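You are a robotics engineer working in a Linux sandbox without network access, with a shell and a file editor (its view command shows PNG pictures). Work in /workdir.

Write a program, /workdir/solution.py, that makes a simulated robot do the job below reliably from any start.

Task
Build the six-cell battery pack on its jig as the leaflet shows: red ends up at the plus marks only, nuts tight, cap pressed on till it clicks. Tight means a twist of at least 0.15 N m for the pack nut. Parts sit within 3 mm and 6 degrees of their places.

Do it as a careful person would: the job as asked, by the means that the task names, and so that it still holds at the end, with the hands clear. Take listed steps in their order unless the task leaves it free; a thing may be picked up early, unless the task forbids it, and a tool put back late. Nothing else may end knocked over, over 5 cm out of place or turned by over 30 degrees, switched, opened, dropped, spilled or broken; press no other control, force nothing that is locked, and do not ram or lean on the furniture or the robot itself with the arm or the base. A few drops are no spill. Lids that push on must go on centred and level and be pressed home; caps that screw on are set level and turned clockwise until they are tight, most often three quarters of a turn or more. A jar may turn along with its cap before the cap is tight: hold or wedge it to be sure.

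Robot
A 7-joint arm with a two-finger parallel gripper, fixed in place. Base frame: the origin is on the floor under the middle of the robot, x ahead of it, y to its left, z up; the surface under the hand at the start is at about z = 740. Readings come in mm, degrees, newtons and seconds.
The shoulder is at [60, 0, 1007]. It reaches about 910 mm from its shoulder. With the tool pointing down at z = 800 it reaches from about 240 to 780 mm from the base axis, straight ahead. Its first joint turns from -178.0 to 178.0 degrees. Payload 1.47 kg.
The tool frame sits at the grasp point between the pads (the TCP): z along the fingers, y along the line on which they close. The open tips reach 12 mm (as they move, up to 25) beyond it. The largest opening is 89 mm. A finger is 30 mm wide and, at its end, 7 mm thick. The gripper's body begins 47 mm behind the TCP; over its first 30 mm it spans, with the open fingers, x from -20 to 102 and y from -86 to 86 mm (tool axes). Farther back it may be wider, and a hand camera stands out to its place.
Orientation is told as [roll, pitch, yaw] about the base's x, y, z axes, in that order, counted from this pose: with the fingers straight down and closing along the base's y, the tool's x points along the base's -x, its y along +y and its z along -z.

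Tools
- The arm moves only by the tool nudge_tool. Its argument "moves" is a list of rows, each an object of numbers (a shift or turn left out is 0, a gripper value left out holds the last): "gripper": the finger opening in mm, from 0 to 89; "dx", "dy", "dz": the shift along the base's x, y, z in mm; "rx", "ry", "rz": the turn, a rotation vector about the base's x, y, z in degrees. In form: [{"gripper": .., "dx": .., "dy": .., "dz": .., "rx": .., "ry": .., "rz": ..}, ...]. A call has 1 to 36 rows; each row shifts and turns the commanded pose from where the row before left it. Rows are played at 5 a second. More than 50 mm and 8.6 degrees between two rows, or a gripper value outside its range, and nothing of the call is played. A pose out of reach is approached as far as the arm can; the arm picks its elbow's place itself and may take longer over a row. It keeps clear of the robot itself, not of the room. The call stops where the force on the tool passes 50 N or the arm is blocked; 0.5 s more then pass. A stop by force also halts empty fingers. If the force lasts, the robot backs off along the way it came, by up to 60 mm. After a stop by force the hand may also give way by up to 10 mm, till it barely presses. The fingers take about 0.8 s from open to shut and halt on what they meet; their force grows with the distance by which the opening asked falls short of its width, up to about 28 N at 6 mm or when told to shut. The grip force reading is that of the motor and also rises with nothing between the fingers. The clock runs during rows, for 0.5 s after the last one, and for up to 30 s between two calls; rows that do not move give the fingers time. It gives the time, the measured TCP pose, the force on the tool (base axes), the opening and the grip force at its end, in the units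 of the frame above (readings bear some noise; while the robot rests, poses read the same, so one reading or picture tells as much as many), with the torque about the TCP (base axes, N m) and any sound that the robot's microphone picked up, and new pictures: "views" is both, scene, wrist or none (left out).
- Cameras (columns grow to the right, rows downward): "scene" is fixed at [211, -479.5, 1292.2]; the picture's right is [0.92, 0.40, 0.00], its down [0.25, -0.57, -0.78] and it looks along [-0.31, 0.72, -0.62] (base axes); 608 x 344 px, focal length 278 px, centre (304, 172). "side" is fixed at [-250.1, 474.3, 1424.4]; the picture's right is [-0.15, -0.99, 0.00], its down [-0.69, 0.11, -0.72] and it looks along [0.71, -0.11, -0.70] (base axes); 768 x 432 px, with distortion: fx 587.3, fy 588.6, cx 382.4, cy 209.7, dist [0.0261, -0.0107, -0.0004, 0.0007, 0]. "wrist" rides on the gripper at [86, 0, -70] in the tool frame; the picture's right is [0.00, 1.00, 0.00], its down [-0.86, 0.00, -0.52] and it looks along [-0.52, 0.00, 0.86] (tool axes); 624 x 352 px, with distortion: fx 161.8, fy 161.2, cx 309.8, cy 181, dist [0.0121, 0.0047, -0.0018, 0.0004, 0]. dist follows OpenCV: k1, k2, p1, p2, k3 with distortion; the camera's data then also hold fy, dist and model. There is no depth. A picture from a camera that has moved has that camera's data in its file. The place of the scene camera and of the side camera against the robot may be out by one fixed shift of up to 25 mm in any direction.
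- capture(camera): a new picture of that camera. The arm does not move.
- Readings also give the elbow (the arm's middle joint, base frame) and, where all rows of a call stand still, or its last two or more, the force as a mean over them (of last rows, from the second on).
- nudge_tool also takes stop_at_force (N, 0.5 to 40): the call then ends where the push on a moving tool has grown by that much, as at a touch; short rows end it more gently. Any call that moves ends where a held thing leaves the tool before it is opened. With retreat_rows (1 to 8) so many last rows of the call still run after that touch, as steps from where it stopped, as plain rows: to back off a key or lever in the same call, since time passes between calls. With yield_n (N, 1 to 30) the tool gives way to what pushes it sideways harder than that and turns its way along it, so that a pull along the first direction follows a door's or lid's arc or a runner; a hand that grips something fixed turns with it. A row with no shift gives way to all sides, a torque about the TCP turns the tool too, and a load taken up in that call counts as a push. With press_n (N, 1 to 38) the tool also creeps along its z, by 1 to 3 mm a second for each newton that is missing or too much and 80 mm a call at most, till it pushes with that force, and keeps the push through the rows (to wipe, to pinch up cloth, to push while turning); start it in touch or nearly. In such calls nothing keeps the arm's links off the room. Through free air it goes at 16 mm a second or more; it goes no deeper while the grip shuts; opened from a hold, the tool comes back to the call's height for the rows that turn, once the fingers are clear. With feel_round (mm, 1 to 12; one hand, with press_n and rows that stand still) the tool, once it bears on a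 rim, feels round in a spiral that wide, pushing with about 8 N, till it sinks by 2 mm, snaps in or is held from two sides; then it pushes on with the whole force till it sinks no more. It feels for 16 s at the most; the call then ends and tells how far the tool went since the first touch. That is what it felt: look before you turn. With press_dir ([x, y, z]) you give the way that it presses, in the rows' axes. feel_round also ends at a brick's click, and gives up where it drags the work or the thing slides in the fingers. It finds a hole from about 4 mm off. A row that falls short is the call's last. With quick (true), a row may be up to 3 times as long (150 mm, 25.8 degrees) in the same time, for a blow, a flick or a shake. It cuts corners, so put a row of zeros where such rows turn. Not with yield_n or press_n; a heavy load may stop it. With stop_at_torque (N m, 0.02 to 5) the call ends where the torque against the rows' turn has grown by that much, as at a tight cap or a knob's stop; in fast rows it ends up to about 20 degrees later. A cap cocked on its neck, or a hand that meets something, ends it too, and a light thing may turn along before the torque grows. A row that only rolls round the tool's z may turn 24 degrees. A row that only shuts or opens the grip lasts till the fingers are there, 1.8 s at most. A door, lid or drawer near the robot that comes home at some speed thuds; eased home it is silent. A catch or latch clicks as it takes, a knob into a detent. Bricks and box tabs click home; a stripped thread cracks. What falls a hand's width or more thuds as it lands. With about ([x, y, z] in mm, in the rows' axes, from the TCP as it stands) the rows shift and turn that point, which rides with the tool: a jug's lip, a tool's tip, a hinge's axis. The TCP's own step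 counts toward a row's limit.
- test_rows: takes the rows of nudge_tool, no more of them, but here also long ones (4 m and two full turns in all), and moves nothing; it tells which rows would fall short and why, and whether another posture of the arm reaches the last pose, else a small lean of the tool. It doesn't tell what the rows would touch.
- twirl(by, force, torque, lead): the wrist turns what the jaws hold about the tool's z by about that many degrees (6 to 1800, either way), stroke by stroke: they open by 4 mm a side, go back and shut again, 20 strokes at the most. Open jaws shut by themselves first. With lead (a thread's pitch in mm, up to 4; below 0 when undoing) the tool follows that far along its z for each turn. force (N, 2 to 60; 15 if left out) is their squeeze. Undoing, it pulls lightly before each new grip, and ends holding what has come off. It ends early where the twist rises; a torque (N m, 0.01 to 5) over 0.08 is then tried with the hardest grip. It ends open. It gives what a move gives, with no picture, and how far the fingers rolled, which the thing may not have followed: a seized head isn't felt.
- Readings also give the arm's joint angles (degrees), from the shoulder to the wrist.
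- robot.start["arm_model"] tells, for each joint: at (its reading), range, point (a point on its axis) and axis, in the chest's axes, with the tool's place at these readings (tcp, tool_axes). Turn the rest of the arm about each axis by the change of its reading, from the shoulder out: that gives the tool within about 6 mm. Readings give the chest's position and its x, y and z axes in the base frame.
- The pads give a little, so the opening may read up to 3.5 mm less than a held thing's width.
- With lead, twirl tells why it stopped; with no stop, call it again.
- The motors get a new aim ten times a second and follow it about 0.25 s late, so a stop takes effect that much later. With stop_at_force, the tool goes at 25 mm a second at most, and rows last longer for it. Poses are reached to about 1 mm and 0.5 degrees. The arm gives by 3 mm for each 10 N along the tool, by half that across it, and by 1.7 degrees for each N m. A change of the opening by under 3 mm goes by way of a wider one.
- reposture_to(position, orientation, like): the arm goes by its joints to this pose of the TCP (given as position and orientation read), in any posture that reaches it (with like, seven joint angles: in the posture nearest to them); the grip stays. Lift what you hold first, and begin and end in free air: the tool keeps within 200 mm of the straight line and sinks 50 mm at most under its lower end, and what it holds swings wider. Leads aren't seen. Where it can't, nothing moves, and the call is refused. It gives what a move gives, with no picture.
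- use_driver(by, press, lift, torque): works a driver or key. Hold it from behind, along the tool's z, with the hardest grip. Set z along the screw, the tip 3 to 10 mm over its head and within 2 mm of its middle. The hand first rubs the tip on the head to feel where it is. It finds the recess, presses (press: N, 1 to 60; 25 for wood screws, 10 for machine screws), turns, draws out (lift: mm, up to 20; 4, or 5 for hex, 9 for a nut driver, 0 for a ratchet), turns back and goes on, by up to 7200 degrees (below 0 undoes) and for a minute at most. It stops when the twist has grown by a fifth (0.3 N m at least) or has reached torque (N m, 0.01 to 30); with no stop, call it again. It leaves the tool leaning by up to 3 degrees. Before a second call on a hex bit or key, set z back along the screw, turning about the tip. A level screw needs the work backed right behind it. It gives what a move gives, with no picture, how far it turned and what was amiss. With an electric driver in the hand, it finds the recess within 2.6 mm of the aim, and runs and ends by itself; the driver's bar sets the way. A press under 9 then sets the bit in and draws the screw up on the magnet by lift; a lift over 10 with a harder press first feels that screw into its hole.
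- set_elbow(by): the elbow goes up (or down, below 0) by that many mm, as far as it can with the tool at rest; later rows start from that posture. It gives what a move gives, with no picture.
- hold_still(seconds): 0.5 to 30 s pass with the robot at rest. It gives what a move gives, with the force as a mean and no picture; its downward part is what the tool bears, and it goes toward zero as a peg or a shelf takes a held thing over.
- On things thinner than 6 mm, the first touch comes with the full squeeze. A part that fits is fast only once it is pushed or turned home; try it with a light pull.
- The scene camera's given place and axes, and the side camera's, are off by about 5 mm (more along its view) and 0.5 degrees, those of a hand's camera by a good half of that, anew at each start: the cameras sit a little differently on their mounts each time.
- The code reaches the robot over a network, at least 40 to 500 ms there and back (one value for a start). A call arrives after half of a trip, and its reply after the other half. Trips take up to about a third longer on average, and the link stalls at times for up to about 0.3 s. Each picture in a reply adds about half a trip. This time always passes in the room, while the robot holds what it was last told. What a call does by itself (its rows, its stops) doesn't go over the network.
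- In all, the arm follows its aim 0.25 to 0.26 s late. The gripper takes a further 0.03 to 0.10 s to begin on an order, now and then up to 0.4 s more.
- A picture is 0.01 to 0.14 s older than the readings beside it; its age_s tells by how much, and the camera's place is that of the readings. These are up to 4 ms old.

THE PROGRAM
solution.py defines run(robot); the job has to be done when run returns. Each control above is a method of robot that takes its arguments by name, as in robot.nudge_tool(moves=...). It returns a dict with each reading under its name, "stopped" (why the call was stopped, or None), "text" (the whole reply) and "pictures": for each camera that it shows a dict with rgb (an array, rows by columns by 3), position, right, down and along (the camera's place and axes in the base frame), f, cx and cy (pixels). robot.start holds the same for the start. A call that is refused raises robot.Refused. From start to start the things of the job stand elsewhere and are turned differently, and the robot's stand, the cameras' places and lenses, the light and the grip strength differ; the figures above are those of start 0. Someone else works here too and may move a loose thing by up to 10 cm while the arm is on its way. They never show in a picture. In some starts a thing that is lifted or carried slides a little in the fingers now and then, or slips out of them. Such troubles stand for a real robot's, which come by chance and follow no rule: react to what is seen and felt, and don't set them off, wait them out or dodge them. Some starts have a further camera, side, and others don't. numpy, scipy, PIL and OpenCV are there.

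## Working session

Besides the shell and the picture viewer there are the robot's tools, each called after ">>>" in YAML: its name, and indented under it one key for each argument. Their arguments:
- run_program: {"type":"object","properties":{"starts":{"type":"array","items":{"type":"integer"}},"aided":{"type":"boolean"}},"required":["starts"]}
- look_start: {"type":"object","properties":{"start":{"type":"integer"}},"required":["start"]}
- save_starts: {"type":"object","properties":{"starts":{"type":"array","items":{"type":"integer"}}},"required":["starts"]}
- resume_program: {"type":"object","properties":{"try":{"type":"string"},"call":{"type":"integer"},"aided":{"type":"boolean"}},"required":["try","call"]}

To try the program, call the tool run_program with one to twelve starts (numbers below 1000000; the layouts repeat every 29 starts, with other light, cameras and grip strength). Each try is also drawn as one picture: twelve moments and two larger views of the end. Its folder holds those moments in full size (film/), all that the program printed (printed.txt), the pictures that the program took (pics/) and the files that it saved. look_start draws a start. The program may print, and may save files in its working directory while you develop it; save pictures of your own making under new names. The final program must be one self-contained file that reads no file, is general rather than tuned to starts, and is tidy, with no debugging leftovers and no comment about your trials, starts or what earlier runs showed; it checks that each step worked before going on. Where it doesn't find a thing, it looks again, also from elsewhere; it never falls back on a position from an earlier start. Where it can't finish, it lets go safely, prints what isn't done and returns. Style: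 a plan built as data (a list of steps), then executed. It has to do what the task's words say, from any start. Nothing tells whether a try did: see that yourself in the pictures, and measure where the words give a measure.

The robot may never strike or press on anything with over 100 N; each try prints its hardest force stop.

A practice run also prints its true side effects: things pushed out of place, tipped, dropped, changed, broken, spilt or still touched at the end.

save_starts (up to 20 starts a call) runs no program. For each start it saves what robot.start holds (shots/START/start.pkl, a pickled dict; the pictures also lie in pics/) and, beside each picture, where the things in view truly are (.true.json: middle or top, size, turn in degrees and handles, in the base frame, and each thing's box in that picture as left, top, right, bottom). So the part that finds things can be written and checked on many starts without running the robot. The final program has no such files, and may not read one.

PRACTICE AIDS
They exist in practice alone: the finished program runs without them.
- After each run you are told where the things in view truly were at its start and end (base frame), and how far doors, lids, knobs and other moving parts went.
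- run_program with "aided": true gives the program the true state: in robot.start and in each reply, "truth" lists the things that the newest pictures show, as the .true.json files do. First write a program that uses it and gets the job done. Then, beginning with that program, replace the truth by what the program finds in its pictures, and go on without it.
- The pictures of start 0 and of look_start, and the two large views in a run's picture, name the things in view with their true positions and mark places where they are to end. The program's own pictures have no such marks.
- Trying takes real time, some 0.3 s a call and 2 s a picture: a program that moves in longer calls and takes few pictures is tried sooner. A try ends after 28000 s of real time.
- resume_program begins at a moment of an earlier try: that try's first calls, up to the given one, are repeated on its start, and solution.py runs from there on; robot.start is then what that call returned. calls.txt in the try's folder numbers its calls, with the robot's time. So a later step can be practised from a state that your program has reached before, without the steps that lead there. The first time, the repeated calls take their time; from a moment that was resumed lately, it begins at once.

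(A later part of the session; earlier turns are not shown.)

```bash
cd /workdir; cat src/c_photo.py src/c_search.py
```

```text
# ---------------------------------------------------------------- pictures

BENCH_RGB = np.array([107.0, 128.0, 142.0])


class Lens:
    """What is learnt about the hand camera: how it sits on its mount, and its colour cast."""

    def __init__(self):
        self.mount = np.eye(4)
        self.cast = None


class Photo:
    """One picture of the hand camera, with the hand's pose and opening at that time."""

    def __init__(self, picture, tool, opening, lens):
        self.rgb, self.tool, self.opening, self.lens = picture["rgb"], tool, opening, lens
        u, _, vt = np.linalg.svd(np.array([picture["right"], picture["down"], picture["along"]], float).T)
        self.given = pose(picture["position"], u @ vt)
        self.focal = np.array([picture["f"], picture.get("fy", picture["f"])], float)
        self.centre = np.array([picture["cx"], picture["cy"]], float)
        self.dist = np.array(picture.get("dist", np.zeros(5)), float)
        self.height, self.width = self.rgb.shape[:2]
        self.hand = self.hand_mask()
        self.balanced = self.balance()
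        self.labels = self.classify()
        self.holes = self.dots()
        self.light = cv2.GaussianBlur(((self.balanced + 12) / 140) ** 2.2, (0, 0), 0.6)

    @property
    def frame(self):
        return self.given @ self.lens.mount

    @property
    def eye(self):
        return self.frame[:3, 3]

    def project(self, points):
        """Pixels of points, and their depths."""
        frame = self.frame
        q = (np.asarray(points, float) - frame[:3, 3]) @ frame[:3, :3]
        depth = q[..., 2]
        x, y = (np.clip(q[..., i] / np.maximum(depth, 1e-3), -3, 3) for i in (0, 1))
        k1, k2, p1, p2, k3 = self.dist
        r = x * x + y * y
        radial = 1 + r * (k1 + r * (k2 + r * k3))
        flat = np.stack([x * radial + 2 * p1 * x * y + p2 * (r + 2 * x * x),
                         y * radial + p1 * (r + 2 * y * y) + 2 * p2 * x * y], -1)
        return flat * self.focal + self.centre, depth

    def rays(self, pixels):
        K = np.array([[self.focal[0], 0, self.centre[0]], [0, self.focal[1], self.centre[1]], [0, 0, 1]])
        flat = cv2.undistortPoints(np.array(pixels, float).reshape(-1, 1, 2), K, self.dist).reshape(-1, 2)
        return unit(np.c_[flat, np.ones(len(flat))] @ self.frame[:3, :3].T)

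    def ground(self, pixels, z):
        """Where the pixels' rays reach the height z."""
        rays, eye = self.rays(pixels), self.eye
        return eye + rays * ((z - eye[2]) / np.minimum(rays[:, 2], -1e-3))[:, None]

    def hand_mask(self):
        mask = np.zeros((self.height, self.width), np.uint8)
        corners = np.array(list(itertools.product((-1, 1), repeat=3)), float)
        for frame, half, _ in (finger_solids(self.opening) + PALM).items:
            pixels, depth = self.project(apply(self.tool @ frame, corners * half))
            if (depth > 5).sum() > 2:
                cv2.fillConvexPoly(mask, cv2.convexHull(pixels[depth > 5].round().astype(np.int32)), 1)
        return cv2.dilate(mask, np.ones((5, 5), np.uint8)) > 0

    def balance(self):
        """The picture with the bench brought to one fixed colour and brightness."""
        rgb = self.rgb.astype(np.float32)
        if self.lens.cast is None:
            palm = np.median(rgb[-12:-2, int(0.4 * self.width):int(0.55 * self.width)].reshape(-1, 3), 0)
            cast = palm / palm[1] / (1.03, 1.0, 0.93)
        else:
            cast = self.lens.cast
        sample = rgb[::3, ::3][~self.hand[::3, ::3]]
        bench = BENCH_RGB * cast
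        for width in (0.09, 0.05, 0.04):
            ratio = (sample + 1) / bench
            like = (np.abs(np.log(ratio[:, ::2] / ratio[:, 1:2])).max(1) < width) & (ratio[:, 1] > 0.35)
            if like.sum() > 400:
                bench = np.median(sample[like], 0)
        self.cast = bench / BENCH_RGB / (bench[1] / BENCH_RGB[1])
        return rgb * (BENCH_RGB / bench).astype(np.float32)

    def classify(self):
        """One of COLOURS for each pixel."""
        soft = cv2.GaussianBlur(self.balanced, (0, 0), 0.5)
        hue, sat, val = cv2.split(cv2.cvtColor(soft, cv2.COLOR_RGB2HSV))
        chroma = sat * val
        tests = (("red", ((hue > 340) | (hue < 13)) & (sat > 0.40) & (chroma > 16)),
                 ("orange", (hue >= 13) & (hue < 37) & (sat > 0.52) & (chroma > 35)),
                 ("yellow", (hue >= 37) & (hue < 62) & (sat > 0.42) & (chroma > 40)),
                 ("green", (hue > 95) & (hue < 172) & (sat > 0.28) & (chroma > 18)),
                 ("blue", (hue > 200) & (hue < 245) & (sat > 0.43) & (chroma > 32)),
                 ("black", val < 62),
                 ("card", (hue > 30) & (hue < 80) & (sat > 0.11)),
                 ("bench", (hue > 185) & (hue < 228) & (sat > 0.14)),
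                 ("metal", sat < 0.2))
        return np.select([t for _, t in tests], [COLOURS.index(c) for c, _ in tests], COLOURS.index("any")).astype(np.uint8)

    def dots(self):
        """How much each pixel is like a small dark hole in something lighter."""
        grey = cv2.GaussianBlur(self.balanced.mean(2), (0, 0), 0.7)
        best = np.zeros_like(grey)
        for radius in (2.5, 4.0, 6.0):
            around = [cv2.warpAffine(grey, np.array([[1, 0, radius * np.cos(a)], [0, 1, radius * np.sin(a)]]), grey.shape[::-1],
                                     borderMode=cv2.BORDER_REPLICATE) for a in np.arange(12) * np.pi / 6]
            best = np.maximum(best, 1 - (grey + 10) / (np.min(around, 0) + 10))
        return np.clip(cv2.dilate(best, np.ones((3, 3), np.uint8)) / 0.2, 0, 1)

    def mask(self, colour):
        return (self.labels == COLOURS.index(colour)) & ~self.hand

    def index(self, pixels):
        whole = np.round(pixels).astype(int)
        return np.clip(whole[..., 1], 0, self.height - 1), np.clip(whole[..., 0], 0, self.width - 1)

    def shows(self, points, blockers=None, margin=3):
        """Pixels of the points, and which of them are in plain view."""
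        pixels, depth = self.project(points)
        seen = (depth > 15) & (pixels > margin).all(-1) & (pixels < (self.width - 1 - margin, self.height - 1 - margin)).all(-1)
        seen &= ~self.hand[self.index(pixels)]
        if blockers is not None and seen.any():
            seen[seen] = ~blockers.hide(self.eye, points[seen])
        return pixels, seen


def sample(image, pixels):
    pixels = pixels.astype(np.float32)
    return cv2.remap(image, pixels[..., 0], pixels[..., 1], cv2.INTER_LINEAR, borderMode=cv2.BORDER_REPLICATE)


# ---------------------------------------------------------------- fitting shapes to pictures

class Thing:
    """A part and where it is believed to be."""

    def __init__(self, shape, T):
        self.shape, self.T = shape, T
        self.score = self.likeness = 0.0
        self.placed = self.doubtful = False

    @property
    def solids(self):
        return self.shape.solids.at(self.T)

    @property
    def middle(self):
        return apply(self.T, self.shape.middle)


def solids_of(things):
    return sum((thing.solids for thing in things), Solids())


class Prior:
    """A belief about a pose: spreads (mm, degrees) along the axes of a frame."""

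    def __init__(self, T, shift, turn, axes=None):
        self.T = T
        self.axes = np.eye(3) if axes is None else axes
        self.weights = 1 / np.r_[np.broadcast_to(shift, 3), np.radians(np.broadcast_to(turn, 3))]

    def rows(self, T):
        J = self.weights[:, None] * np.kron(np.eye(2), self.axes.T)
        return J, J @ np.r_[self.T[:3, 3] - T[:3, 3], cv2.Rodrigues(self.T[:3, :3] @ T[:3, :3].T)[0].ravel()]


def match_edges(photo, shape, T, reach, blockers):
    """Looks across each visible edge for its picture. Gives points, offsets (px), pulls, weights and polarities."""
    rows = shape.outline(apply(inverse(T), photo.eye))
    points = apply(T, rows[:, :3])
    pixels, seen = photo.shows(points, shape.solids.at(T) + blockers)
    if seen.sum() < 4:
        return None
    rows, points, pixels = rows[seen], points[seen], pixels[seen]
    along = photo.project(points + 0.5 * rows[:, 3:6] @ T[:3, :3].T)[0] - pixels
    inward = photo.project(points + 0.5 * rows[:, 6:9] @ T[:3, :3].T)[0] - pixels
    across = unit(along[:, ::-1] * (1, -1))
    across *= np.where((across * inward).sum(1) < 0, -1, 1)[:, None]
    steps = np.arange(-reach - 1.5, reach + 1.6, 0.5)
    line = pixels[:, None] + steps[None, :, None] * across[:, None]
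    profile = sample(photo.light, line)
    mean = cv2.blur(profile, (7, 1))[:, 1:-1]
    rise = profile[:, 2:] - profile[:, :-2]
    change = rise * 32 * mean ** -0.77
    grey = change.mean(2)
    strength = np.sqrt(grey ** 2 + 2.0 * ((change - grey[..., None]) ** 2).sum(2))
    peak = np.zeros_like(strength, bool)
    peak[:, 2:-2] = (strength[:, 2:-2] >= strength[:, 1:-3]) & (strength[:, 2:-2] > strength[:, 3:-1])
    wanted = rows[:, 12:13]
    inside = photo.labels[photo.index(line[:, 1:-1] + 2.0 * across[:, None])]
    outside = photo.labels[photo.index(line[:, 1:-1] - 2.0 * across[:, None])]
    agrees = np.where(wanted == COLOURS.index("any"), 1.0, 0.5 + 0.5 * (inside == wanted) - 0.2 * (outside == wanted))
    merit = np.sqrt(strength) * peak * agrees * np.exp(-0.5 * (steps[1:-1] / (0.9 * reach)) ** 2)
    best = np.clip(merit.argmax(1), 2, strength.shape[1] - 3)
    n = np.arange(len(best))
    at = strength[n, best]
    slope = (rise * (change[n, best] / mean[n, best] ** 0.77)[:, None]).sum(2)
    top = best
    for _ in range(2):
        top = np.clip(top + np.argmax([slope[n, top + k] for k in (-1, 0, 1)], 0) - 1, 1, slope.shape[1] - 2)
    before, crest, after = (slope[n, top + k] for k in (-1, 0, 1))
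    offset = steps[1:-1][top] + 0.25 * np.clip((before - after) / np.minimum(before - 2 * crest + after, -1e-6), -1, 1)
    found = (merit[n, best] > 0) & ~photo.hand[photo.index(pixels + offset[:, None] * across)]
    frame = photo.frame
    q = (points - frame[:3, 3]) @ frame[:3, :3]
    scaled = across * photo.focal
    pull = np.c_[scaled, -(scaled * q[:, :2]).sum(1) / q[:, 2]] / q[:, 2:] @ frame[:3, :3].T
    density = np.minimum(1.0, 0.5 * np.linalg.norm(along, axis=1) * 2 * shape.step)
    expected = rows[:, 13] * density
    weight = expected * found * np.clip((at - 1.5) / 5.0, 0, 1)
    return points, offset, pull, weight, grey[n, best] / (at + 1e-6), expected


def fit(things, photos, priors, reaches=(4, 3, 2, 2), blockers=None, lens=None):
    """Moves the things until their edges lie on those in the photos; with a lens, finds its mount as well.

    Gives the spread of each unknown.
    """
    size = 6 * len(things) + 7
    blockers = blockers or [Solids()] * len(things)
    for reach in reaches:
        blocks = []
        for (i, thing), photo in itertools.product(enumerate(things), photos):
            found = match_edges(photo, thing.shape, thing.T, reach, blockers[i])
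            if found is not None:
                points, offset, pull, weight, polarity, _ = found
                J = np.zeros((len(points), size))
                J[:, 6 * i:6 * i + 6] = np.c_[pull, np.cross(points - thing.T[:3, 3], pull)]
                if lens is not None:
                    axes = photo.frame[:3, :3]
                    J[:, -7:-1] = -np.c_[pull @ axes, np.cross(points - photo.eye, pull) @ axes]
                J[:, -1] = polarity
                blocks.append((J, offset, weight))
        H, g = np.zeros((size, size)), np.zeros(size)
        beliefs = [(6 * i, prior, thing.T) for i, (prior, thing) in enumerate(zip(priors, things))]
        beliefs.append((size - 7, Prior(np.eye(4), 4.0, 0.4), np.eye(4) if lens is None else lens.mount))
        for start, prior, T in beliefs:
            J, r = prior.rows(T)
            H[start:start + 6, start:start + 6] += J.T @ J
            g[start:start + 6] += J.T @ r
        H[-1, -1] = 1 / 0.15 ** 2
        step, information = np.zeros(size), H
        if blocks:
            J, offset, weight = (np.concatenate(part) for part in zip(*blocks))
            for scale in (0.6 * reach, 0.35 * reach, 0.22 * reach):
                w = weight / (1 + ((offset - J @ step) / scale) ** 2) ** 1.5 / 0.7 ** 2
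                information = H + J.T @ (J * w[:, None])
                step = np.linalg.solve(information, g + J.T @ (w * offset))
        for i, thing in enumerate(things):
            thing.T = twisted(thing.T, step[6 * i:6 * i + 6])
        if lens is not None:
            lens.mount = twisted(lens.mount, step[-7:-1])
    return np.sqrt(np.diag(np.linalg.inv(information)))


def evidence(thing, photos, blockers=Solids()):
    """The share of a thing's visible edges and of its colours that the photos bear out, and how much is visible."""
    edges, colours = np.zeros(2), np.zeros(2)
    shape, T = thing.shape, thing.T
    for photo in photos:
        found = match_edges(photo, shape, T, 2.5, blockers)
        if found is not None:
            _, offset, _, weight, _, expected = found
            edges += (weight * np.exp(-0.5 * (offset / 0.7) ** 2)).sum(), expected.sum()
        points = apply(T, shape.spots[:, :3])
        pixels, seen = photo.shows(points, thing.solids + blockers)
        seen &= (unit(photo.eye - points) * (shape.spots[:, 3:6] @ T[:3, :3].T)).sum(1) > 0.25
        colours += (photo.labels[photo.index(pixels)] == shape.spots[:, 6])[seen].sum(), seen.sum()
    return edges[0] / (edges[1] + 2), (colours[0] + 0.25) / (colours[1] + 0.5), edges[1]


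# ---------------------------------------------------------------- finding parts

class Hull:
    """For a grid of points over the bench, the share of the photos in which each shows in each colour."""

    def __init__(self, photos, centre, reach, step, top=84):
        self.low = np.array([centre[0] - reach, centre[1] - reach, TABLE])
        self.step = step
        axes = [np.arange(0, span + 1, step) for span in (2 * reach, 2 * reach, top)]
        self.size = np.array([len(axis) for axis in axes])
        points = (np.stack(np.meshgrid(*axes, indexing="ij"), -1).reshape(-1, 3) + self.low).astype(np.float32)
        votes, views = np.zeros((len(COLOURS), len(points)), np.float32), np.zeros(len(points), np.float32)
        for photo in photos:
            pixels, seen = photo.shows(points)
            seen = np.flatnonzero(seen)
            at = photo.index(pixels[seen])
            weight = (200 / np.maximum(np.linalg.norm(points[seen] - photo.eye, axis=1), 150)) ** 2
            votes[photo.labels[at], seen] += weight
            votes[-1, seen] += weight * photo.holes[at]
            views[seen] += weight
        self.share = dict(zip(COLOURS, (votes / (views + 0.03)).reshape(-1, *self.size)))

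    def read(self, colour, points):
        at = ((points - self.low) / self.step).reshape(-1, 3).T
        return ndimage.map_coordinates(self.share[colour], at, order=1, mode="nearest").reshape(points.shape[:-1])

    def sweep(self, shape, stances):
        """For each of the stances, the shape's likeness at each place on the grid."""
        margin = int(shape.radius / self.step) + 6
        padded = {colour: np.pad(self.share[colour], ((margin,) * 2, (margin,) * 2, (0, 0)), "edge").transpose(2, 0, 1).copy()
                  for colour, _, _ in shape.probes}
        for T in stances:
            score = np.zeros(self.size[:2], np.float32)
            for colour, weight, points in shape.probes:
                total = np.zeros_like(score)
                for x, y, z in (apply(T, points) / self.step).round().astype(int) + (margin, margin, 0):
                    total += padded[colour][min(max(z, 0), self.size[2] - 1), x:x + self.size[0], y:y + self.size[1]]
                score += weight / len(points) * total
            yield score

    def likeness(self, shape, places, turns):
        """How well the shape's colours are borne out in each of these poses."""
        score = np.zeros(len(places))
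        for colour, weight, points in shape.probes:
            score += weight * self.read(colour, places[:, None] + points @ turns.transpose(0, 2, 1)).mean(1)
        foot = places[:, 2] + (turns[:, 2] @ shape.corners.T).min(1) - TABLE
        return score - 0.03 * np.maximum(-foot - 1.5, 0) - 0.01 * np.maximum(foot - 22, 0)

    def climb(self, shape, T, random):
        """The likeliest pose near T, and its score."""
        place, turn = apply(T, shape.middle), T[:3, :3]
        for spread in (4, 3, 3, 2, 2, 1.5, 1, 1):
            steps = random.normal(0, spread, (80, 3)) * np.where(shape.extent > 100, 1.5, 0.7)
            twists = (random.normal(0, spread, (80, 3)) * shape.freedom) @ turn.T * (Z if shape.small else 1)
            turns = Rotation.from_rotvec(twists).as_matrix() @ turn
            best = np.argsort(-self.likeness(shape, place + steps @ turn.T - turns @ shape.middle, turns))[:8]
            place, turn = place + turn @ steps[best].mean(0), cv2.Rodrigues(twists[best].mean(0))[0] @ turn
        T = pose(place - turn @ shape.middle, turn)
        return self.likeness(shape, T[None, :3, 3], T[None, :3, :3])[0], T

    def guesses(self, shape, count):
        """The likeliest poses of a shape, so many for each way to lie, with their likenesses."""
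        xs, ys = np.indices(self.size[:2])
        random = np.random.default_rng(0)
        for family in shape.stances:
            scores = np.array(list(self.sweep(shape, family)))
            best, stance = scores.max(0), scores.argmax(0)
            for _ in range(count):
                x, y = np.unravel_index(best.argmax(), best.shape)
                if best[x, y] > 0.2:
                    yield self.climb(shape, shifted(family[stance[x, y]], self.low + self.step * np.array([x, y, 0])), random)
                best[np.hypot(xs - x, ys - y) * self.step < 10 + 0.2 * shape.radius] = 0


def resting_axis(shape, T):
    """The pose with a round part's y turned upward, and the axis of the part that comes nearest to pointing up."""
    if shape.round and 1 < tilt_of(T) < 179:
        T = T @ level((0, 0, 0), heading(T[2, :2]) - 90)
    return T, shape.ups[np.argmax(shape.ups @ T[2, :3])]


def lean_of(thing):
    """How far a thing is from lying flat on one of its faces."""
    T, up = resting_axis(thing.shape, thing.T)
    return angle(T[:3, :3] @ up, Z)


def sunk(thing):
    """How far a thing reaches below the bench top."""
    return TABLE - apply(thing.T, thing.shape.corners)[:, 2].min()


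def turned(shape, T, R):
    """The pose T, turned by R about the part's middle."""
    return pose(apply(T, shape.middle) - R @ T[:3, :3] @ shape.middle, R @ T[:3, :3])


def on_bench(thing):
    """Lays a thing flat on the bench, and gives the belief that it stays so."""
    thing.T = level(np.r_[thing.T[:2, 3], TABLE], heading(thing.T[:3, 0]))
    return Prior(thing.T, (6, 6, 0.02), (0.01, 0.01, 5))


def score_of(thing, photos, blockers):
    """How well the photos bear a thing out (0 to 1), and how much of it they show."""
    edges, colours, amount = evidence(thing, photos, blockers)
    return edges * (colours + thing.shape.gloss * (1 - colours)), amount


def refine(thing, photos, blockers, reaches=(4, 3, 2, 2)):
    """Fits a thing to the nearest photos that show it, flat if it is nearly so, and scores it."""
    shape, middle = thing.shape, thing.middle
    photos = [photo for photo in photos if not shape.small or photo.shows(middle[None])[1][0]]
    photos = sorted(photos, key=lambda photo: np.linalg.norm(photo.eye - middle))[:6 if shape.small else 9]
    if shape.grips:
        fit([thing], photos, [Prior(thing.T, 4, 8)], reaches, [blockers])
        thing.T, up = resting_axis(shape, thing.T)
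        if lean_of(thing) < shape.slack:
            thing.T = turned(shape, thing.T, swing(thing.T[:3, :3] @ up, Z))
            fit([thing], photos, [Prior(thing.T, 3, (0.02, 0.02, 5))], (2, 2), [blockers])
    else:
        fit([thing], photos, [on_bench(thing)], reaches, [blockers])
    thing.score, amount = score_of(thing, photos, blockers)
    return amount * (thing.score - 0.3)


def polish(thing, merit, photos, blockers):
    """Fits a thing anew from poses round its own, and a small one from all its stances too; gives the best."""
    shape, idle = thing.shape, 0
    for attempt in range(5):
        starts = [shifted(thing.T, step * axis) for axis, step in grid(thing.T[:3, :3].T, (-6, 6))]
        if shape.small and attempt % 2:
            floor = np.r_[thing.middle[:2], TABLE + max(-sunk(thing) - 4, 0)]
            starts = [shifted(T, floor) for family in shape.stances for T in family if apply(T, shape.corners)[:, 2].min() < 1]
        rivals = [Thing(shape, T) for T in starts]
        merits = [refine(rival, photos, blockers) if sunk(rival) < 8 else -np.inf for rival in rivals]
        idle += 1
        if max(merits) > merit + 0.05 * abs(merit):
            thing, merit, idle = rivals[np.argmax(merits)], max(merits), 0
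        if idle > shape.small or thing.score > 0.65:
            break
    return thing


def detect(shape, count, hull, photos, known, hints=(), wanted=1):
    """Things of a shape that fit the photos and don't take up the room of known ones, best first.

    count is the number of guesses for each way to lie. A hint may lie among the placed parts.
    """
    blockers = solids_of(known)
    core = (shape.skin + shape.middle) / 2

    def shared(thing, others):
        return (solids_of(others).clearance(apply(thing.T, core)) < 1.5).mean()

    def twice(thing, others):
        return any(np.linalg.norm((other.middle - thing.middle)[:2]) < 0.9 * shape.extent[:2].min()
                   for other in others if other.shape is shape)

    tries = []
    for i, T in enumerate([*hints, *(T for _, T in hull.guesses(shape, count))]):
        thing = Thing(shape, T)
        rivals = [other for other in known if not (other.placed and i < len(hints))]
        if shared(thing, rivals) < 0.6:
            tries.append((refine(thing, photos, blockers), thing, rivals))
    found = []
    for merit, thing, rivals in sorted(tries, key=lambda entry: -entry[0]):
        if twice(thing, known + found) or np.linalg.norm(thing.middle[:2]) < BASE_RADIUS:
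            continue
        if shape.grips and 0.2 < thing.score < 0.6 and len(found) < (len(hints) if shape.small else wanted + 2):
            thing = polish(thing, merit, photos, blockers)
        if sunk(thing) < 4 and shared(thing, rivals + found) < 0.3 and not twice(thing, known + found):
            around = np.array(ring(shape.radius + 10, [TABLE + 2])) + thing.middle * (1, 1, 0)
            homely = np.maximum(hull.read("bench", around), blockers.clearance(around) < 5).mean()
            thing.likeness = hull.likeness(shape, thing.T[None, :3, 3], thing.T[None, :3, :3])[0] * min(0.2 + 1.3 * homely, 1)
            found.append(thing)
    return sorted(found, key=lambda thing: -thing.score * max(thing.likeness, 0) ** 0.5)


def face_patch(photos, T, points, normal, blockers):
    """Colours (photos by points by 3) of points on a part's face, from the photos that show them all."""
    points, normal, patches = apply(T, points), T[:3, :3] @ normal, []
    for photo in photos:
        pixels, seen = photo.shows(points, blockers)
        if seen.all() and unit(photo.eye - points.mean(0)) @ normal > 0.35:
            patches.append(sample(photo.balanced, pixels[None])[0])
    return np.array(patches).reshape(-1, len(points), 3)


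def redness(holder, photos, side, blockers):
    """For each slot, how red the mark is on this side of the holder; nan where it isn't seen."""
    values = []
    for x in SLOTS:
        colours = face_patch(photos, holder.T, grid(x + np.arange(-5, 6), [15.2 * side], range(11, 22)), side * Y, blockers)
        excess = np.percentile((colours[..., 0] - colours[..., 1]) / (colours[..., 0] + 40), 85, axis=1)
        values.append(excess.mean() if len(colours) else np.nan)
    return np.array(values)


def hollowness(cap, photos, end):
    """How much darker than its rim the inside of one of the cap's ends is; nan if it isn't seen."""
    xs = (-9.6, -9.0, 9.0, 9.6, -6, -4, 4, 6)
    colours = face_patch(photos, cap.T, grid(xs, (-2, 0, 2), [CAP_TOP * (end > 0)]), end * Z, None)
    if not len(colours):
        return np.nan
    rim, pit = np.log(colours[..., 0] + 5).reshape(len(colours), 2, -1).mean((0, 2))
    return rim - pit


def stereo(left, right, search=96):
    """Surface points from two photos taken side by side."""
    across = unit(right.eye - left.eye)
    if across @ left.frame[:3, 0] < 0:
        return stereo(right, left)
    ahead = unit(np.cross(across, left.frame[:3, 1]))
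    focal = left.focal[0]
    columns, rows = np.meshgrid(np.arange(-search, left.width), np.arange(left.height))
    rays = np.dstack([(columns - left.centre[0]) / focal, (rows - left.centre[1]) / focal, np.ones(rows.shape)])
    rays = rays @ [across, np.cross(ahead, across), ahead]
    images, usable = [], []
    for photo in (left, right):
        pixels, seen = photo.shows(photo.eye + 100 * rays)
        images.append(np.clip(sample(photo.balanced, pixels) * seen[..., None], 0, 255).astype(np.uint8))
        usable.append(ndimage.minimum_filter(seen, 9))
    matcher = cv2.StereoSGBM_create(0, search, 5, P1=300, P2=2400, disp12MaxDiff=1, uniquenessRatio=15,
                                    speckleWindowSize=150, speckleRange=2, mode=cv2.STEREO_SGBM_MODE_HH)
    shift = matcher.compute(*images) / 16
    texture = ndimage.uniform_filter(np.abs(ndimage.gaussian_filter(images[0].mean(2), 1, order=(0, 1))), 3)
    good = (shift > 8) & ((texture > 1.2) | (images[0].max(2) < 75)) & usable[0]
    good &= usable[1][rows, np.clip(columns + search - shift.round().astype(int), 0, rows.shape[1] - 1)]
    return left.eye + rays[good] * (focal * np.linalg.norm(right.eye - left.eye) / shift[good])[:, None]
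```

```bash
cd /workdir; cat src/d_arm.py src/e_bench.py
```

```text
# ---------------------------------------------------------------- the arm

TOOL_DOWN = np.diag([-1.0, 1.0, -1.0])
CAMERA = np.array([86.0, 0.0, -70.0])


class Trouble(Exception):
    """A step didn't go as intended."""


def hand_axes(bearing, pitch=0.0, roll=0.0):
    """Tool axes with the camera toward the bearing; pitch lifts the camera (31 makes it look straight down)."""
    return spin(Z, bearing + 180) @ spin(Y, pitch) @ spin(X, roll) @ TOOL_DOWN


class Kinematics:
    def __init__(self, start):
        model = start["arm_model"]
        chest = np.array(start["chest position"], float)
        self.at = np.array(model["at"], float)
        self.range = np.array(model["range"], float)
        self.points = np.array(model["point"], float) + chest
        self.axes = unit(model["axis"])
        u, _, vt = np.linalg.svd(np.array(model["tool_axes"], float).T)
        self.tcp = pose(np.array(model["tcp"]) + chest, u @ vt)
        self.shoulder = self.points[0]
        self.cross = np.array([np.cross(np.eye(3), a) for a in self.axes])

    def forward(self, joints):
        """Tool poses, and the joints' points and axes, for rows of joint angles."""
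        turns = np.radians(joints - self.at)
        R, p = np.tile(np.eye(3), (len(joints), 1, 1)), np.zeros((len(joints), 3))
        points, axes = [], []
        for i, K in enumerate(self.cross):
            points.append(R @ self.points[i] + p)
            axes.append(R @ self.axes[i])
            a = turns[:, i, None, None]
            R = R @ (np.eye(3) + np.sin(a) * K + (1 - np.cos(a)) * (K @ K))
            p = points[-1] - R @ self.points[i]
        return R @ self.tcp[:3, :3], R @ self.tcp[:3, 3] + p, np.stack(points, 1), np.stack(axes, 1)

    def bearing(self, p):
        return heading(p[:2] - self.shoulder[:2])

    def solve(self, poses):
        """Elbow-up joint angles for the poses, and how many degrees each has to spare (below 0: out of reach)."""
        poses = np.array(poses).reshape(-1, 4, 4)
        wrist = poses[:, :3, 3] - 150 * poses[:, :3, 2] - self.shoulder
        joints = np.tile([0.0, 10.0, 0.0, 110.0, 0.0, 60.0, 0.0], (len(poses), 1))
        joints[:, 0] = np.degrees(np.arctan2(wrist[:, 1], wrist[:, 0]))
        joints[:, 6] = wrap(joints[:, 0] - np.degrees(np.arctan2(poses[:, 1, 0], poses[:, 0, 0])))
        free = [0, 1, 3, 4, 5, 6]
        for _ in range(25):
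            R, p, points, axes = self.forward(joints)
            miss = np.c_[(poses[:, :3, 3] - p) / 300, Rotation.from_matrix(poses[:, :3, :3] @ R.transpose(0, 2, 1)).as_rotvec()]
            J = np.concatenate([np.cross(axes, p[:, None] - points) / 300, axes], 2)[:, free]
            step = np.linalg.solve(J @ J.transpose(0, 2, 1) + 1e-3 * np.eye(6), J @ miss[..., None])[..., 0]
            joints[:, free] += np.degrees(step / np.maximum(1, np.abs(step).max(1, keepdims=True) / 0.4))
        joints[:, 6] = wrap(joints[:, 6])
        spare = np.minimum(joints - self.range[:, 0], self.range[:, 1] - joints)
        spare[:, 1] = np.minimum(joints[:, 1] + 45, spare[:, 1])
        spare[:, 3] = np.minimum(joints[:, 3] - 25, spare[:, 3] + 3)
        spare[:, 6] -= 25
        return joints, np.where(np.linalg.norm(miss, axis=1) < 0.004, spare.min(1), -90)

    def strain(self, poses):
        """A cost for each pose that grows toward the ends of the arm's reach."""
        joints, spare = self.solve(poses)
        return np.where(spare < 0, np.inf, (np.maximum(30 - spare, 0) / 10) ** 2 + np.abs(joints[:, 6]) / 150)

    def misplaced(self, joints, T):
        """Whether the arm is far from its elbow-up posture for this pose."""
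        usual, spare = self.solve(T)
        return spare[0] < -5 or np.abs(usual[0] - joints)[[1, 3, 5]].max() > 45

    def split(self, T):
        """A tool pose as a lean (rotation vector) and a camera bearing counted from the outward direction."""
        lean = swing(-Z, T[:3, 2])
        return rotvec(lean), wrap(heading(lean.T @ T[:3, 0]) - self.bearing(T[:3, 3]))

    def between(self, A, B, step=40.0, turn=7.5):
        """Poses from A to B, on an arc round the shoulder; the wrist turns the way that keeps off its stop."""
        ends = []
        for T in (A, B):
            lean, roll = self.split(T)
            ends.append(np.r_[np.linalg.norm((T[:3, 3] - self.shoulder)[:2]), T[2, 3], self.bearing(T[:3, 3]), roll, lean])
        change = ends[1] - ends[0]
        if abs(wrap(change[3])) < 20:
            change[3] = wrap(change[3])
        length = np.linalg.norm([*change[:2], np.radians(change[2]) * max(ends[0][0], ends[1][0])])
        n = np.ceil(max(1, length / step, (abs(change[2] + change[3]) + np.linalg.norm(change[4:])) / turn))
        poses = []
        for radius, z, bearing, roll, *lean in ends[0] + np.outer(np.arange(1, n + 1) / n, change):
            place = self.shoulder * (1, 1, 0) + spin(Z, bearing) @ (radius, 0, z)
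            poses.append(pose(place, cv2.Rodrigues(np.radians(lean))[0] @ hand_axes(bearing + roll)))
        return poses


class Arm:
    """The robot's controls, with the pose last commanded kept beside the pose read."""

    def __init__(self, robot):
        self.robot = robot
        self.reading = robot.start
        self.kinematics = Kinematics(robot.start)
        self.lens = Lens()
        self.aim, self.trust = self.tool, 1
        self.heard = ""

    @property
    def tool(self):
        R = Rotation.from_euler("xyz", self.reading["orientation"], degrees=True).as_matrix()
        return pose(self.reading["position"], R @ TOOL_DOWN)

    @property
    def opening(self):
        return self.reading["gripper_width"]

    @property
    def stopped(self):
        return self.reading.get("stopped") or "the pose is out of reach"

    def call(self, name, **arguments):
        try:
            reply = getattr(self.robot, name)(**arguments)
        except self.robot.Refused as refusal:
            raise Trouble(f"{name} was refused: {refusal}") from None
        if "position" in reply:
            self.reading = reply
        self.heard += str(reply.get("heard") or "")
        return reply

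    def lose_aim(self):
        self.aim, self.trust = self.tool, 1

    def photo(self, reply=None):
        reply = reply or self.call("capture", camera="wrist")
        return Photo(reply["pictures"]["wrist"], self.tool, self.opening, self.lens)

    def rows(self, poses):
        rows = []
        for A, B in zip([self.aim] + poses, poses):
            values = np.r_[B[:3, 3].round(1) - A[:3, 3].round(1), rotvec(B[:3, :3] @ A[:3, :3].T)]
            rows.append(dict(zip(("dx", "dy", "dz", "rx", "ry", "rz"), map(float, values.round(4)))))
        return rows

    def follow(self, poses, grip=None, **options):
        """Plays the poses in order; tells whether the last was reached without a stop."""
        n = int(np.ceil(max(np.divide(gap(self.aim, poses[0]), (48, 8.2)))))
        poses = [blend(self.aim, poses[0], k / n) for k in range(1, n)] + poses
        for first in range(0, len(poses), 36):
            part = poses[first:first + 36]
            rows = self.rows(part)
            if grip is not None:
                rows[0]["gripper"] = float(grip)
            reply = self.call("nudge_tool", moves=rows, **options)
            if reply["stopped"] or "out of reach" in reply["text"]:
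                self.lose_aim()
                return False
            self.aim = part[-1]
        return True

    def line(self, target, step=40.0, rest=0, **options):
        return self.follow(self.kinematics.between(self.aim, target, step) + [target] * rest, **options)

    def go(self, poses, grip=None):
        """A move through free air; where it ends tells how the commanded pose lies."""
        if not self.follow(poses, grip):
            raise Trouble(f"a move ended early: {self.stopped}")
        self.trust = min(self.trust + 1, 3)
        self.aim = blend(self.aim, self.tool, 1 / self.trust)

    def glide(self, target, step=40.0):
        self.go(self.kinematics.between(self.aim, target, step) + [target])

    def grip(self, opening, rows=1):
        self.call("nudge_tool", moves=[{"gripper": float(opening)}] * rows)
        return self.opening

    def reposture(self, T):
        """Goes to the pose by the joints, with the elbow up."""
        angles = Rotation.from_matrix(T[:3, :3] @ TOOL_DOWN).as_euler("xyz", degrees=True)
        self.call("reposture_to", position=T[:3, 3].tolist(), orientation=angles.tolist(),
                  like=self.kinematics.solve(T)[0][0].tolist())
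        self.lose_aim()


# ---------------------------------------------------------------- what is on the bench

# Each shape, how many there are, and how many guesses of each stance to try when all the bench is searched.
KIT = ((HOLDER, 1, 3), (SPACER, 1, 2), (BOARD, 1, 2), (CELL, 6, 9), (STAND, 1, 4), (TRAY, 1, 4), (PEGBOARD, 1, 4),
       (CAP, 1, 6), (NUT, 2, 14))
OPEN = 89.0


class Obstacles:
    """Surface points of the things about, and of the clutter, to keep a moving body away from."""

    def __init__(self, things, clutter):
        self.things = things
        clouds = [apply(thing.T, thing.shape.skin) for thing in things] + [clutter]
        self.points = np.concatenate(clouds)
        self.owner = np.repeat(np.arange(len(clouds)), [len(cloud) for cloud in clouds])

    def gaps(self, body, poses, limit=20.0):
        """The body's least distance, over the poses, to each thing, then to the clutter, then to the bench."""
        gaps = np.full(len(self.things) + 2, limit)
        low, high = body.bounds()
        for T in poses:
            local = (self.points - T[:3, 3]) @ T[:3, :3]
            near = ((local > low - limit) & (local < high + limit)).all(1)
            np.minimum.at(gaps, self.owner[near], body.clearance(local[near]))
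            gaps[-1] = min(gaps[-1], body.bounds(T)[0][2] - TABLE)
        return gaps


class Bench:
    """The things found so far, points on everything else that stands up, and the bare parts of the bench."""

    def __init__(self):
        self.jig, self.things, self.missing, self.leads = None, [], [], {}
        self.clutter = np.zeros((0, 3))
        self.bare = self.corner = self.step = None

    def all(self, shape, placed=None):
        return [thing for thing in self.things if thing.shape is shape and placed in (None, thing.placed)]

    def others(self, *things):
        return [thing for thing in self.things if thing not in things]

    def obstacles(self, *without):
        return Obstacles(self.others(*without), self.clutter)

    def add_clutter(self, points, photos):
        """Keeps the points that stand above the bench, where no photo shows the bench through them."""
        points = points[(points[:, 2] > TABLE + 12) & (points[:, 2] < TABLE + 320)]
        for photo in photos:
            pixels, seen = photo.shows(points)
            points = points[~(seen & ndimage.minimum_filter(photo.mask("bench"), 3)[photo.index(pixels)])]
        cells, counts = np.unique((points / 8).round(), axis=0, return_counts=True)
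        self.clutter = np.unique(np.r_[self.clutter, 8 * cells[counts > 2]], axis=0)

    def claim(self, thing):
        """Drops the clutter that is part of a known thing."""
        self.clutter = self.clutter[thing.solids.clearance(self.clutter) > 16]

    def map_bare(self, hull):
        self.bare = ndimage.distance_transform_edt(np.pad(hull.share["bench"][:, :, 0] > 0.5, 1))[1:-1, 1:-1] * hull.step
        self.corner, self.step = hull.low[:2], hull.step

    def room(self, points):
        """How far the bench is bare round each point."""
        at = (points[..., :2] - self.corner) / self.step
        return ndimage.map_coordinates(self.bare, np.moveaxis(at, -1, 0), order=1)
```

```bash
cd /workdir; cat src/f_mover.py src/g_scout.py
```

```text
# ---------------------------------------------------------------- moving among the things

Grasp = namedtuple("Grasp", "cost hold point width opening")
Move = namedtuple("Move", "cost grasp goal blockers")
PITCHES = (0, 12, -12, 25, -25, 40, -40, 55, -55, 70, -70)
STANDOFF = 40.0
HEADROOM = 105.0
RELEASE = 10.0


def grasps_of(thing):
    """Families of ways to grip a thing as it lies, one for each attitude of the hand.

    A hold is the tool's pose in the thing's frame.
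    """
    shape, R = thing.shape, thing.T[:3, :3]
    up = shape.ups[np.argmax(shape.ups @ R[2])]
    families, highest = [], max(grip[0] @ up for grip in shape.grips)
    for (point, across, width, bites, cost), side, pitch in grid(shape.grips, (1, -1), PITCHES):
        y = side * across
        z = spin(y, pitch) @ -up
        if abs(y @ up) < 0.1 and angle(R @ z, -Z) < 80 and point @ up > highest - 10:
            axes = np.c_[np.cross(y, z), y, z]
            families.append(sorted((Grasp(cost + abs(pitch) / 30 + 1.5 * rank + 9 / spare + abs(aside) / 2,
                                          pose(point + axes @ (aside, 0, bite - tip_reach(width)), axes), point, width, width + spare)
                                    for (rank, bite), spare, aside in grid(enumerate(bites), (18, 9), (0, 8, -8))),
                                   key=lambda grasp: grasp.cost))
    return families


def way_out(T):
    """The most upward direction in which the fingers slide off what is between them."""
    return unit(Z - T[:3, 1] * T[2, 1])


class Mover:
    """Chooses grips and routes that keep the hand, and what it holds, off everything else."""

    def __init__(self, robot):
        self.arm, self.bench = Arm(robot), Bench()
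        self.kinematics = self.arm.kinematics
        self.held = self.hold = None

    def body(self, opening):
        hand = hand_solids(opening)
        return hand + self.held.shape.solids.at(inverse(self.hold)) if self.held else hand

    def raised(self, T, height):
        """The pose at that height, moved away from the shoulder if it would be too near."""
        outward = unit((T[:3, 3] - self.kinematics.shoulder) * (1, 1, 0))
        poses = [shifted(T, (height - T[2, 3]) * Z + distance * outward) for distance in range(0, 121, 15)]
        return poses[np.argmax(self.kinematics.solve(poses)[1] > 0)]

    def travel(self, target, opening=None):
        """Up as far as needed, across, and down to the target."""
        between, start = self.kinematics.between, self.arm.aim
        obstacles = self.bench.obstacles(self.held)
        body = self.body(max(opening or 0, self.arm.opening))
        lowest = max(start[2, 3], target[2, 3])
        if gap(start, target)[0] > 60:
            lowest = max(lowest, *(T[2, 3] + TABLE + HEADROOM - body.bounds(T)[0][2] for T in (start, target)))
        for height in np.arange(lowest, max(lowest + 1, 1120), 15):
            up, over = self.raised(start, height), self.raised(target, height)
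            if obstacles.gaps(body, [up] + between(up, over, 25)).min() > 14:
                break
        else:
            raise Trouble("there is no clear way")
        step = 30 if self.held else 45
        if gap(start, up)[0] > 2:
            self.arm.glide(up, step)
        self.arm.go(between(up, over, step) + [over] + between(over, target, 25) + [target], opening)

    def effort(self, tools):
        """The cost of tool poses: for the arm's strain and for the hand's lean."""
        return self.kinematics.strain(tools) + np.array([angle(T[:3, 2], -Z) / 20 for T in tools]) ** 1.5

    def crowding(self, obstacles, T, opening, movable):
        """The cost of bringing the open hand to T, and the movable things that are in its way."""
        gaps = obstacles.gaps(hand_solids(opening), [shifted(T, d * way_out(T)) for d in (0, 18, STANDOFF)], 12.0)
        blockers = [thing for thing, distance in zip(obstacles.things, gaps) if distance < 2 and thing in movable]
        fixed = np.array([thing not in blockers for thing in obstacles.things] + [True, False])
        if gaps[fixed].min() < 0.8 or gaps[-1] < 1.5:
            return np.inf, []
        return (((12 - gaps[fixed]) / 5) ** 2).sum() + 50 * len(blockers), blockers

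    def in_the_way(self, thing, T, heights, margin, movable):
        """The movable things that the thing would meet at these heights over the pose T."""
        gaps = Obstacles(movable, np.zeros((0, 3))).gaps(thing.shape.solids, [shifted(T, h * Z) for h in heights])
        return [other for other, distance in zip(movable, gaps) if distance < margin]

    def choose(self, thing, goals, movable):
        """The best grip that takes the thing to one of the goals, given as (cost, pose), or None."""
        families = grasps_of(thing)
        if not families or not goals:
            return None
        here, there = self.bench.obstacles(), self.bench.obstacles(thing)
        best, known = Move(np.inf, None, None, []), {}

        def crowding(obstacles, T, opening):
            key = (obstacles is here, opening, *T[:3].round(2).ravel())
            if key not in known:
                known[key] = self.crowding(obstacles, T, opening, movable)
            return known[key]

        efforts = self.effort([thing.T @ family[0].hold for family in families])
        for effort, family in sorted(zip(efforts, families), key=lambda entry: entry[0] + entry[1][0].cost):
            if effort + family[0].cost >= best.cost:
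                break
            ends = self.effort([T @ family[0].hold for _, T in goals]) + [extra for extra, _ in goals]
            for grasp in family:
                if effort + grasp.cost + ends.min() >= best.cost:
                    break
                cost, blockers = crowding(here, thing.T @ grasp.hold, grasp.opening)
                cost += effort + grasp.cost
                for j in np.argsort(ends):
                    if cost + ends[j] >= best.cost:
                        break
                    extra, more = crowding(there, goals[j][1] @ grasp.hold, grasp.width + RELEASE)
                    if cost + ends[j] + extra < best.cost:
                        best = Move(cost + ends[j] + extra, grasp, goals[j][1], more + blockers)
        if best.grasp is None:
            return None
        return best._replace(blockers=self.in_the_way(thing, best.goal, (0, 15, 30, 45), 4.0, movable)
                             + self.in_the_way(thing, thing.T, (6, 15, 30), -2.0, movable) + best.blockers)

    def free_places(self, thing, up, keep_off):
        """Poses on bare bench, as (cost, pose), in which the thing rests with that axis of its own up."""
        shape = thing.shape
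        stance = pose(R=swing(up, Z))
        skin = apply(stance, shape.skin)
        stance = shifted(stance, (*-apply(stance, shape.middle)[:2], -skin[:, 2].min()))
        outline = apply(stance, shape.skin[::max(1, len(shape.skin) // 60)])
        spots = np.array(grid(*(np.arange(-360, 361, 30) + c for c in self.bench.jig.T[:2, 3]), [TABLE]))
        reach = np.linalg.norm((spots - self.kinematics.shoulder)[:, :2], axis=1)
        costs = (np.linalg.norm(spots - thing.middle, axis=1) + 2 * np.maximum(np.abs(reach - 480) - 100, 0)) / 100
        others = solids_of(self.bench.others(thing))
        costs += np.maximum(70 - solids_of(keep_off).clearance(spots), 0) / 8
        costs += np.maximum(50 - np.minimum(self.bench.room(spots), others.clearance(spots)), 0) / 10
        places = []
        for i in np.argsort(costs):
            for yaw in range(0, 360, 30):
                footprint = apply(level(spots[i], yaw), outline)
                if self.bench.room(footprint).min() > 10 and others.clearance(footprint).min() > 18:
                    places.append((costs[i], level(spots[i], yaw) @ stance))
            if len(places) > 70:
                break
        return places


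# ---------------------------------------------------------------- looking

# Camera places in the jig's frame, the camera's side, and its pitch. Each high one gives a stereo pair.
SURVEY = (((-30, -110, 280), 180, 25), ((-250, -110, 300), 180, 25), ((-220, 30, 300), 180, 30),
          ((-70, -20, 190), 180, 5), ((70, -20, 190), 0, 5), ((60, 30, 280), 0, 20), ((200, -100, 300), 0, 25))
CAMERA_AXES = np.array([[0.0, 1.0, 0.0], [-0.86, 0.0, -0.52], [-0.52, 0.0, 0.86]])
SURE = 0.42


class Scout(Mover):
    """Finds the things with the hand camera and keeps track of them."""

    def photo(self):
        """Takes a photo, and doubts the things that it should show but doesn't."""
        photo = self.arm.photo()
        if self.held:
            self.held.T = self.arm.tool @ inverse(self.hold)
        for thing in self.bench.others(self.held):
            if not thing.placed and np.linalg.norm(thing.middle - photo.eye) < 260:
                edges, colours, amount = evidence(thing, [photo], solids_of(self.bench.others(thing)))
                thing.doubtful |= amount > 25 and edges < 0.25 and colours < 0.4
        return photo

    def look(self, targets, count=2, beyond=72.0, subject=None, facing=None, earlier=()):
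        """Photos of the target points, so far beyond the fingers, from sides well apart from each other and earlier ones."""
        point = (targets.min(0) + targets.max(0)) / 2
        outward = self.kinematics.bearing(point)
        views, costs = [], []
        for side, pitch, out in grid(range(-140, 141, 28), (0, 20, -15, 40), (0, 60, -60, 120, -120)):
            R = hand_axes(outward + side, pitch)
            views.append(pose(point - R @ (10, 0, beyond) + spin(Z, outward) @ (out, 0, 0), R))
            costs.append(abs(pitch) / 25 + abs(out) / 30)
        costs = costs + self.kinematics.strain(views)
        eyes = np.array([apply(T, CAMERA) for T in views])
        if facing is not None:
            costs += 25 * np.maximum(0.75 - unit(eyes - point) @ facing, 0)
        obstacles, blockers = self.bench.obstacles(), solids_of(self.bench.others(subject))
        hand, photos = finger_solids(OPEN) + PALM, []
        for _ in range(count):
            order = costs + [gap(T, self.arm.aim)[1] / 120 for T in views]
            for photo in [*earlier, *photos]:
                order += [max(55 - angle(eye - point, photo.eye - point), 0) / 6 for eye in eyes]
            best = (np.inf, None)
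            for i in np.argsort(order):
                if order[i] >= best[0]:
                    break
                q = (apply(inverse(views[i]), targets) - CAMERA) @ CAMERA_AXES.T
                seen = (np.abs(q[:, :2]) < q[:, 2:] * (1.5, 0.85)).all(1)
                seen &= ~(blockers + hand.at(views[i])).hide(eyes[i], targets)
                cost = order[i] + 12 * (1 - seen.mean())
                if cost < best[0] and obstacles.gaps(hand_solids(OPEN), [views[i]]).min() > 14:
                    best = (cost, views[i])
            if best[1] is not None:
                self.travel(best[1], OPEN)
                photos.append(self.photo())
        if not photos and beyond < 200:
            return self.look(targets, count, beyond + 50, subject, facing, earlier)
        return photos

    def look_at(self, thing, count=2):
        return self.look(apply(thing.T, thing.shape.spots[:, :3]), count, subject=thing)

    def spot_jig(self, photos, centre, reach):
        """The best match for the jig; where its arrow is hidden, that is taken to face the robot."""
        best = Thing(JIG, level(centre))
        for _, T in Hull(photos, centre, reach, 4, 20).guesses(JIG, 4):
            for twin in (T, T @ level((0, 0, 0), 180)):
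                jig = Thing(JIG, twin)
                fit([jig], photos, [Prior(on_bench(jig).T, (8, 8, 1), (0.1, 0.1, 5))])
                edges, colours, _ = evidence(jig, photos)
                jig.score = edges + 0.3 * colours + 0.03 * np.sign(jig.T[:2, 1] @ jig.T[:2, 3]) - 0.03
                best = max(best, jig, key=lambda thing: thing.score)
        return best

    def find_jig(self):
        """Rises to a good posture and looks round from there until it sees the jig."""
        arm, shoulder = self.arm, self.kinematics.shoulder
        jig = self.spot_jig([arm.photo(arm.robot.start)], (400, 100, TABLE), 520)
        rise = max(1040 - arm.aim[2, 3], 0)
        arm.follow([shifted(arm.aim, rise * share * Z) for share in np.linspace(0, 1, int(rise / 40) + 2)], OPEN)
        first = np.clip(self.kinematics.bearing(arm.aim[:3, 3]), -20, 50)
        for bearing in (first, 45, 10, -25):
            T = pose(shoulder * (1, 1, 0) + spin(Z, bearing) @ (400, 0, 1020), hand_axes(bearing + 90, 20))
            arm.reposture(T) if bearing is first else arm.glide(T)
            if jig.score < 0.75:
                jig = max(jig, self.spot_jig([arm.photo()], (400, 100, TABLE), 520), key=lambda thing: thing.score)
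            if jig.score >= 0.75:
                break
        if jig.score < 0.6:
            raise Trouble("the jig wasn't found")
        self.bench.jig, self.bench.things = jig, [jig]

    def sweep_bench(self):
        """Photos of all the bench round the jig, and its stereo pairs."""
        jig, photos, pairs = self.bench.jig, [], []
        for place, side, pitch in SURVEY:
            R = hand_axes(heading(jig.T[:3, 0]) + side, pitch)
            views = [pose(apply(jig.T, place + step * Y) - R @ CAMERA, R) for step in ((0, 50) if place[2] > 200 else (0,))]
            if self.kinematics.solve(views)[1].min() > -5:
                for T in views:
                    self.travel(T, OPEN)
                    photos.append(self.arm.photo())
                if len(views) == 2:
                    pairs.append(photos[-2:])
        return photos, pairs

    def calibrate(self, photos):
        """Finds the jig's place and the camera's mount together, from several first guesses."""
        jig, lens, tries = self.bench.jig, self.arm.lens, []
        start = self.spot_jig(photos, jig.middle, 220).T
        for x, y in grid((-5, 0, 5), (-3, 3)):
            jig.T, lens.mount = start @ pose((x, y, 0)), np.eye(4)
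            fit([jig], photos, [on_bench(jig)], (8, 6, 5, 4, 3, 2, 2), lens=lens)
            tries.append((evidence(jig, photos)[0], jig.T, lens.mount))
        jig.score, jig.T, lens.mount = max(tries, key=lambda entry: entry[0])
        if jig.score < 0.5:
            raise Trouble("the jig isn't seen clearly")

    def survey(self):
        """Calibrates the camera on the jig, and takes stock of the parts and of all that stands about."""
        bench, jig = self.bench, self.bench.jig
        photos, pairs = self.sweep_bench()
        self.calibrate(photos)
        for pair in pairs:
            bench.add_clutter(stereo(*pair), photos)
        hull = Hull(photos, jig.middle, 400, 4)
        bench.map_bare(hull)
        bench.things = [jig]
        for shape, count, tries in KIT:
            found = detect(shape, tries, hull, photos, bench.things, wanted=count)
            found.sort(key=lambda thing: np.linalg.norm(thing.middle - jig.middle) > 375)
            bench.leads[shape] = [thing.T for thing in found[count:count + 4] if thing.likeness > 0.5]
            bench.things += found[:count]
            for thing in found[:count]:
                thing.doubtful = bool(shape.grips) and thing.score < 0.55
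            if shape.grips:
                bench.missing += [Thing(shape, None) for _ in range(len(found), count)]
        firm = [thing for thing in bench.things if thing.score > 0.55 and not thing.shape.small]
        priors = [Prior(thing.T, 2, 0.5) if thing.shape.grips else on_bench(thing) for thing in firm]
        fit(firm, photos, priors, (3, 2, 2), [solids_of(bench.others(thing)) for thing in firm], self.arm.lens)
        for thing in bench.things:
            if not thing.doubtful:
                bench.claim(thing)

    def examine(self, thing, T):
        """Looks closely for the thing at and round T; if it is there, notes its pose and gives the photos."""
        shape, bench, photos = thing.shape, self.bench, []
        for _ in range(3):
            guess = Thing(shape, T)
            photos += self.look(apply(T, shape.spots[:, :3]), 3 if shape.small and not photos else 2, subject=thing, earlier=photos)
            hull = Hull(photos, guess.middle, 130, 3)
            found = detect(shape, 2, hull, photos, bench.others(thing), [T])
            found = [other for other in found if other.score > 0.7 * SURE and other.likeness > 0.25]
            self.log("examine", thing, guess, found)
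            if not found:
                return None
            T, score = found[0].T, found[0].score
            if np.linalg.norm(found[0].middle - guess.middle) > 25:
                photos = []
            elif score > SURE + 0.1 * (len(photos) < 4):
                thing.T, thing.score, thing.doubtful = T, score, False
                bench.claim(thing)
                return photos
        return None

    def leads(self, thing):
        """Poses in which the thing may be: as last known, then from ever wider looks."""
        shape, bench = thing.shape, self.bench
        if thing.T is not None:
            last = thing.middle
            yield thing.T
            photos = self.look(last[None], 3, 170)
            found = detect(shape, 4, Hull(photos, last, 240, 3), photos, bench.others(thing))
            yield from [other.T for other in found[:3] if other.score > SURE]
        while bench.leads[shape]:
            yield bench.leads[shape].pop(0)
        photos, _ = self.sweep_bench()
        found = detect(shape, 12, Hull(photos, bench.jig.middle, 440, 4), photos, bench.others(thing))
        yield from [other.T for other in found[:6]]

    def locate(self, thing):
        """Finds a loose thing, and gives close photos of it."""
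        for T in self.leads(thing):
            photos = self.examine(thing, T)
            if photos:
                if thing in self.bench.missing:
                    self.bench.missing.remove(thing)
                    self.bench.things.append(thing)
                return photos
            if thing in self.bench.things:
                self.bench.things.remove(thing)
                self.bench.missing.append(thing)
        thing.T = None
        raise Trouble(f"the {thing.shape.name} wasn't found")

    def settle_doubts(self):
        for thing in [thing for thing in self.bench.things if thing.doubtful]:
            try:
                self.locate(thing)
            except Trouble as trouble:
                print(trouble)

    def log(self, *what):
        pass
```

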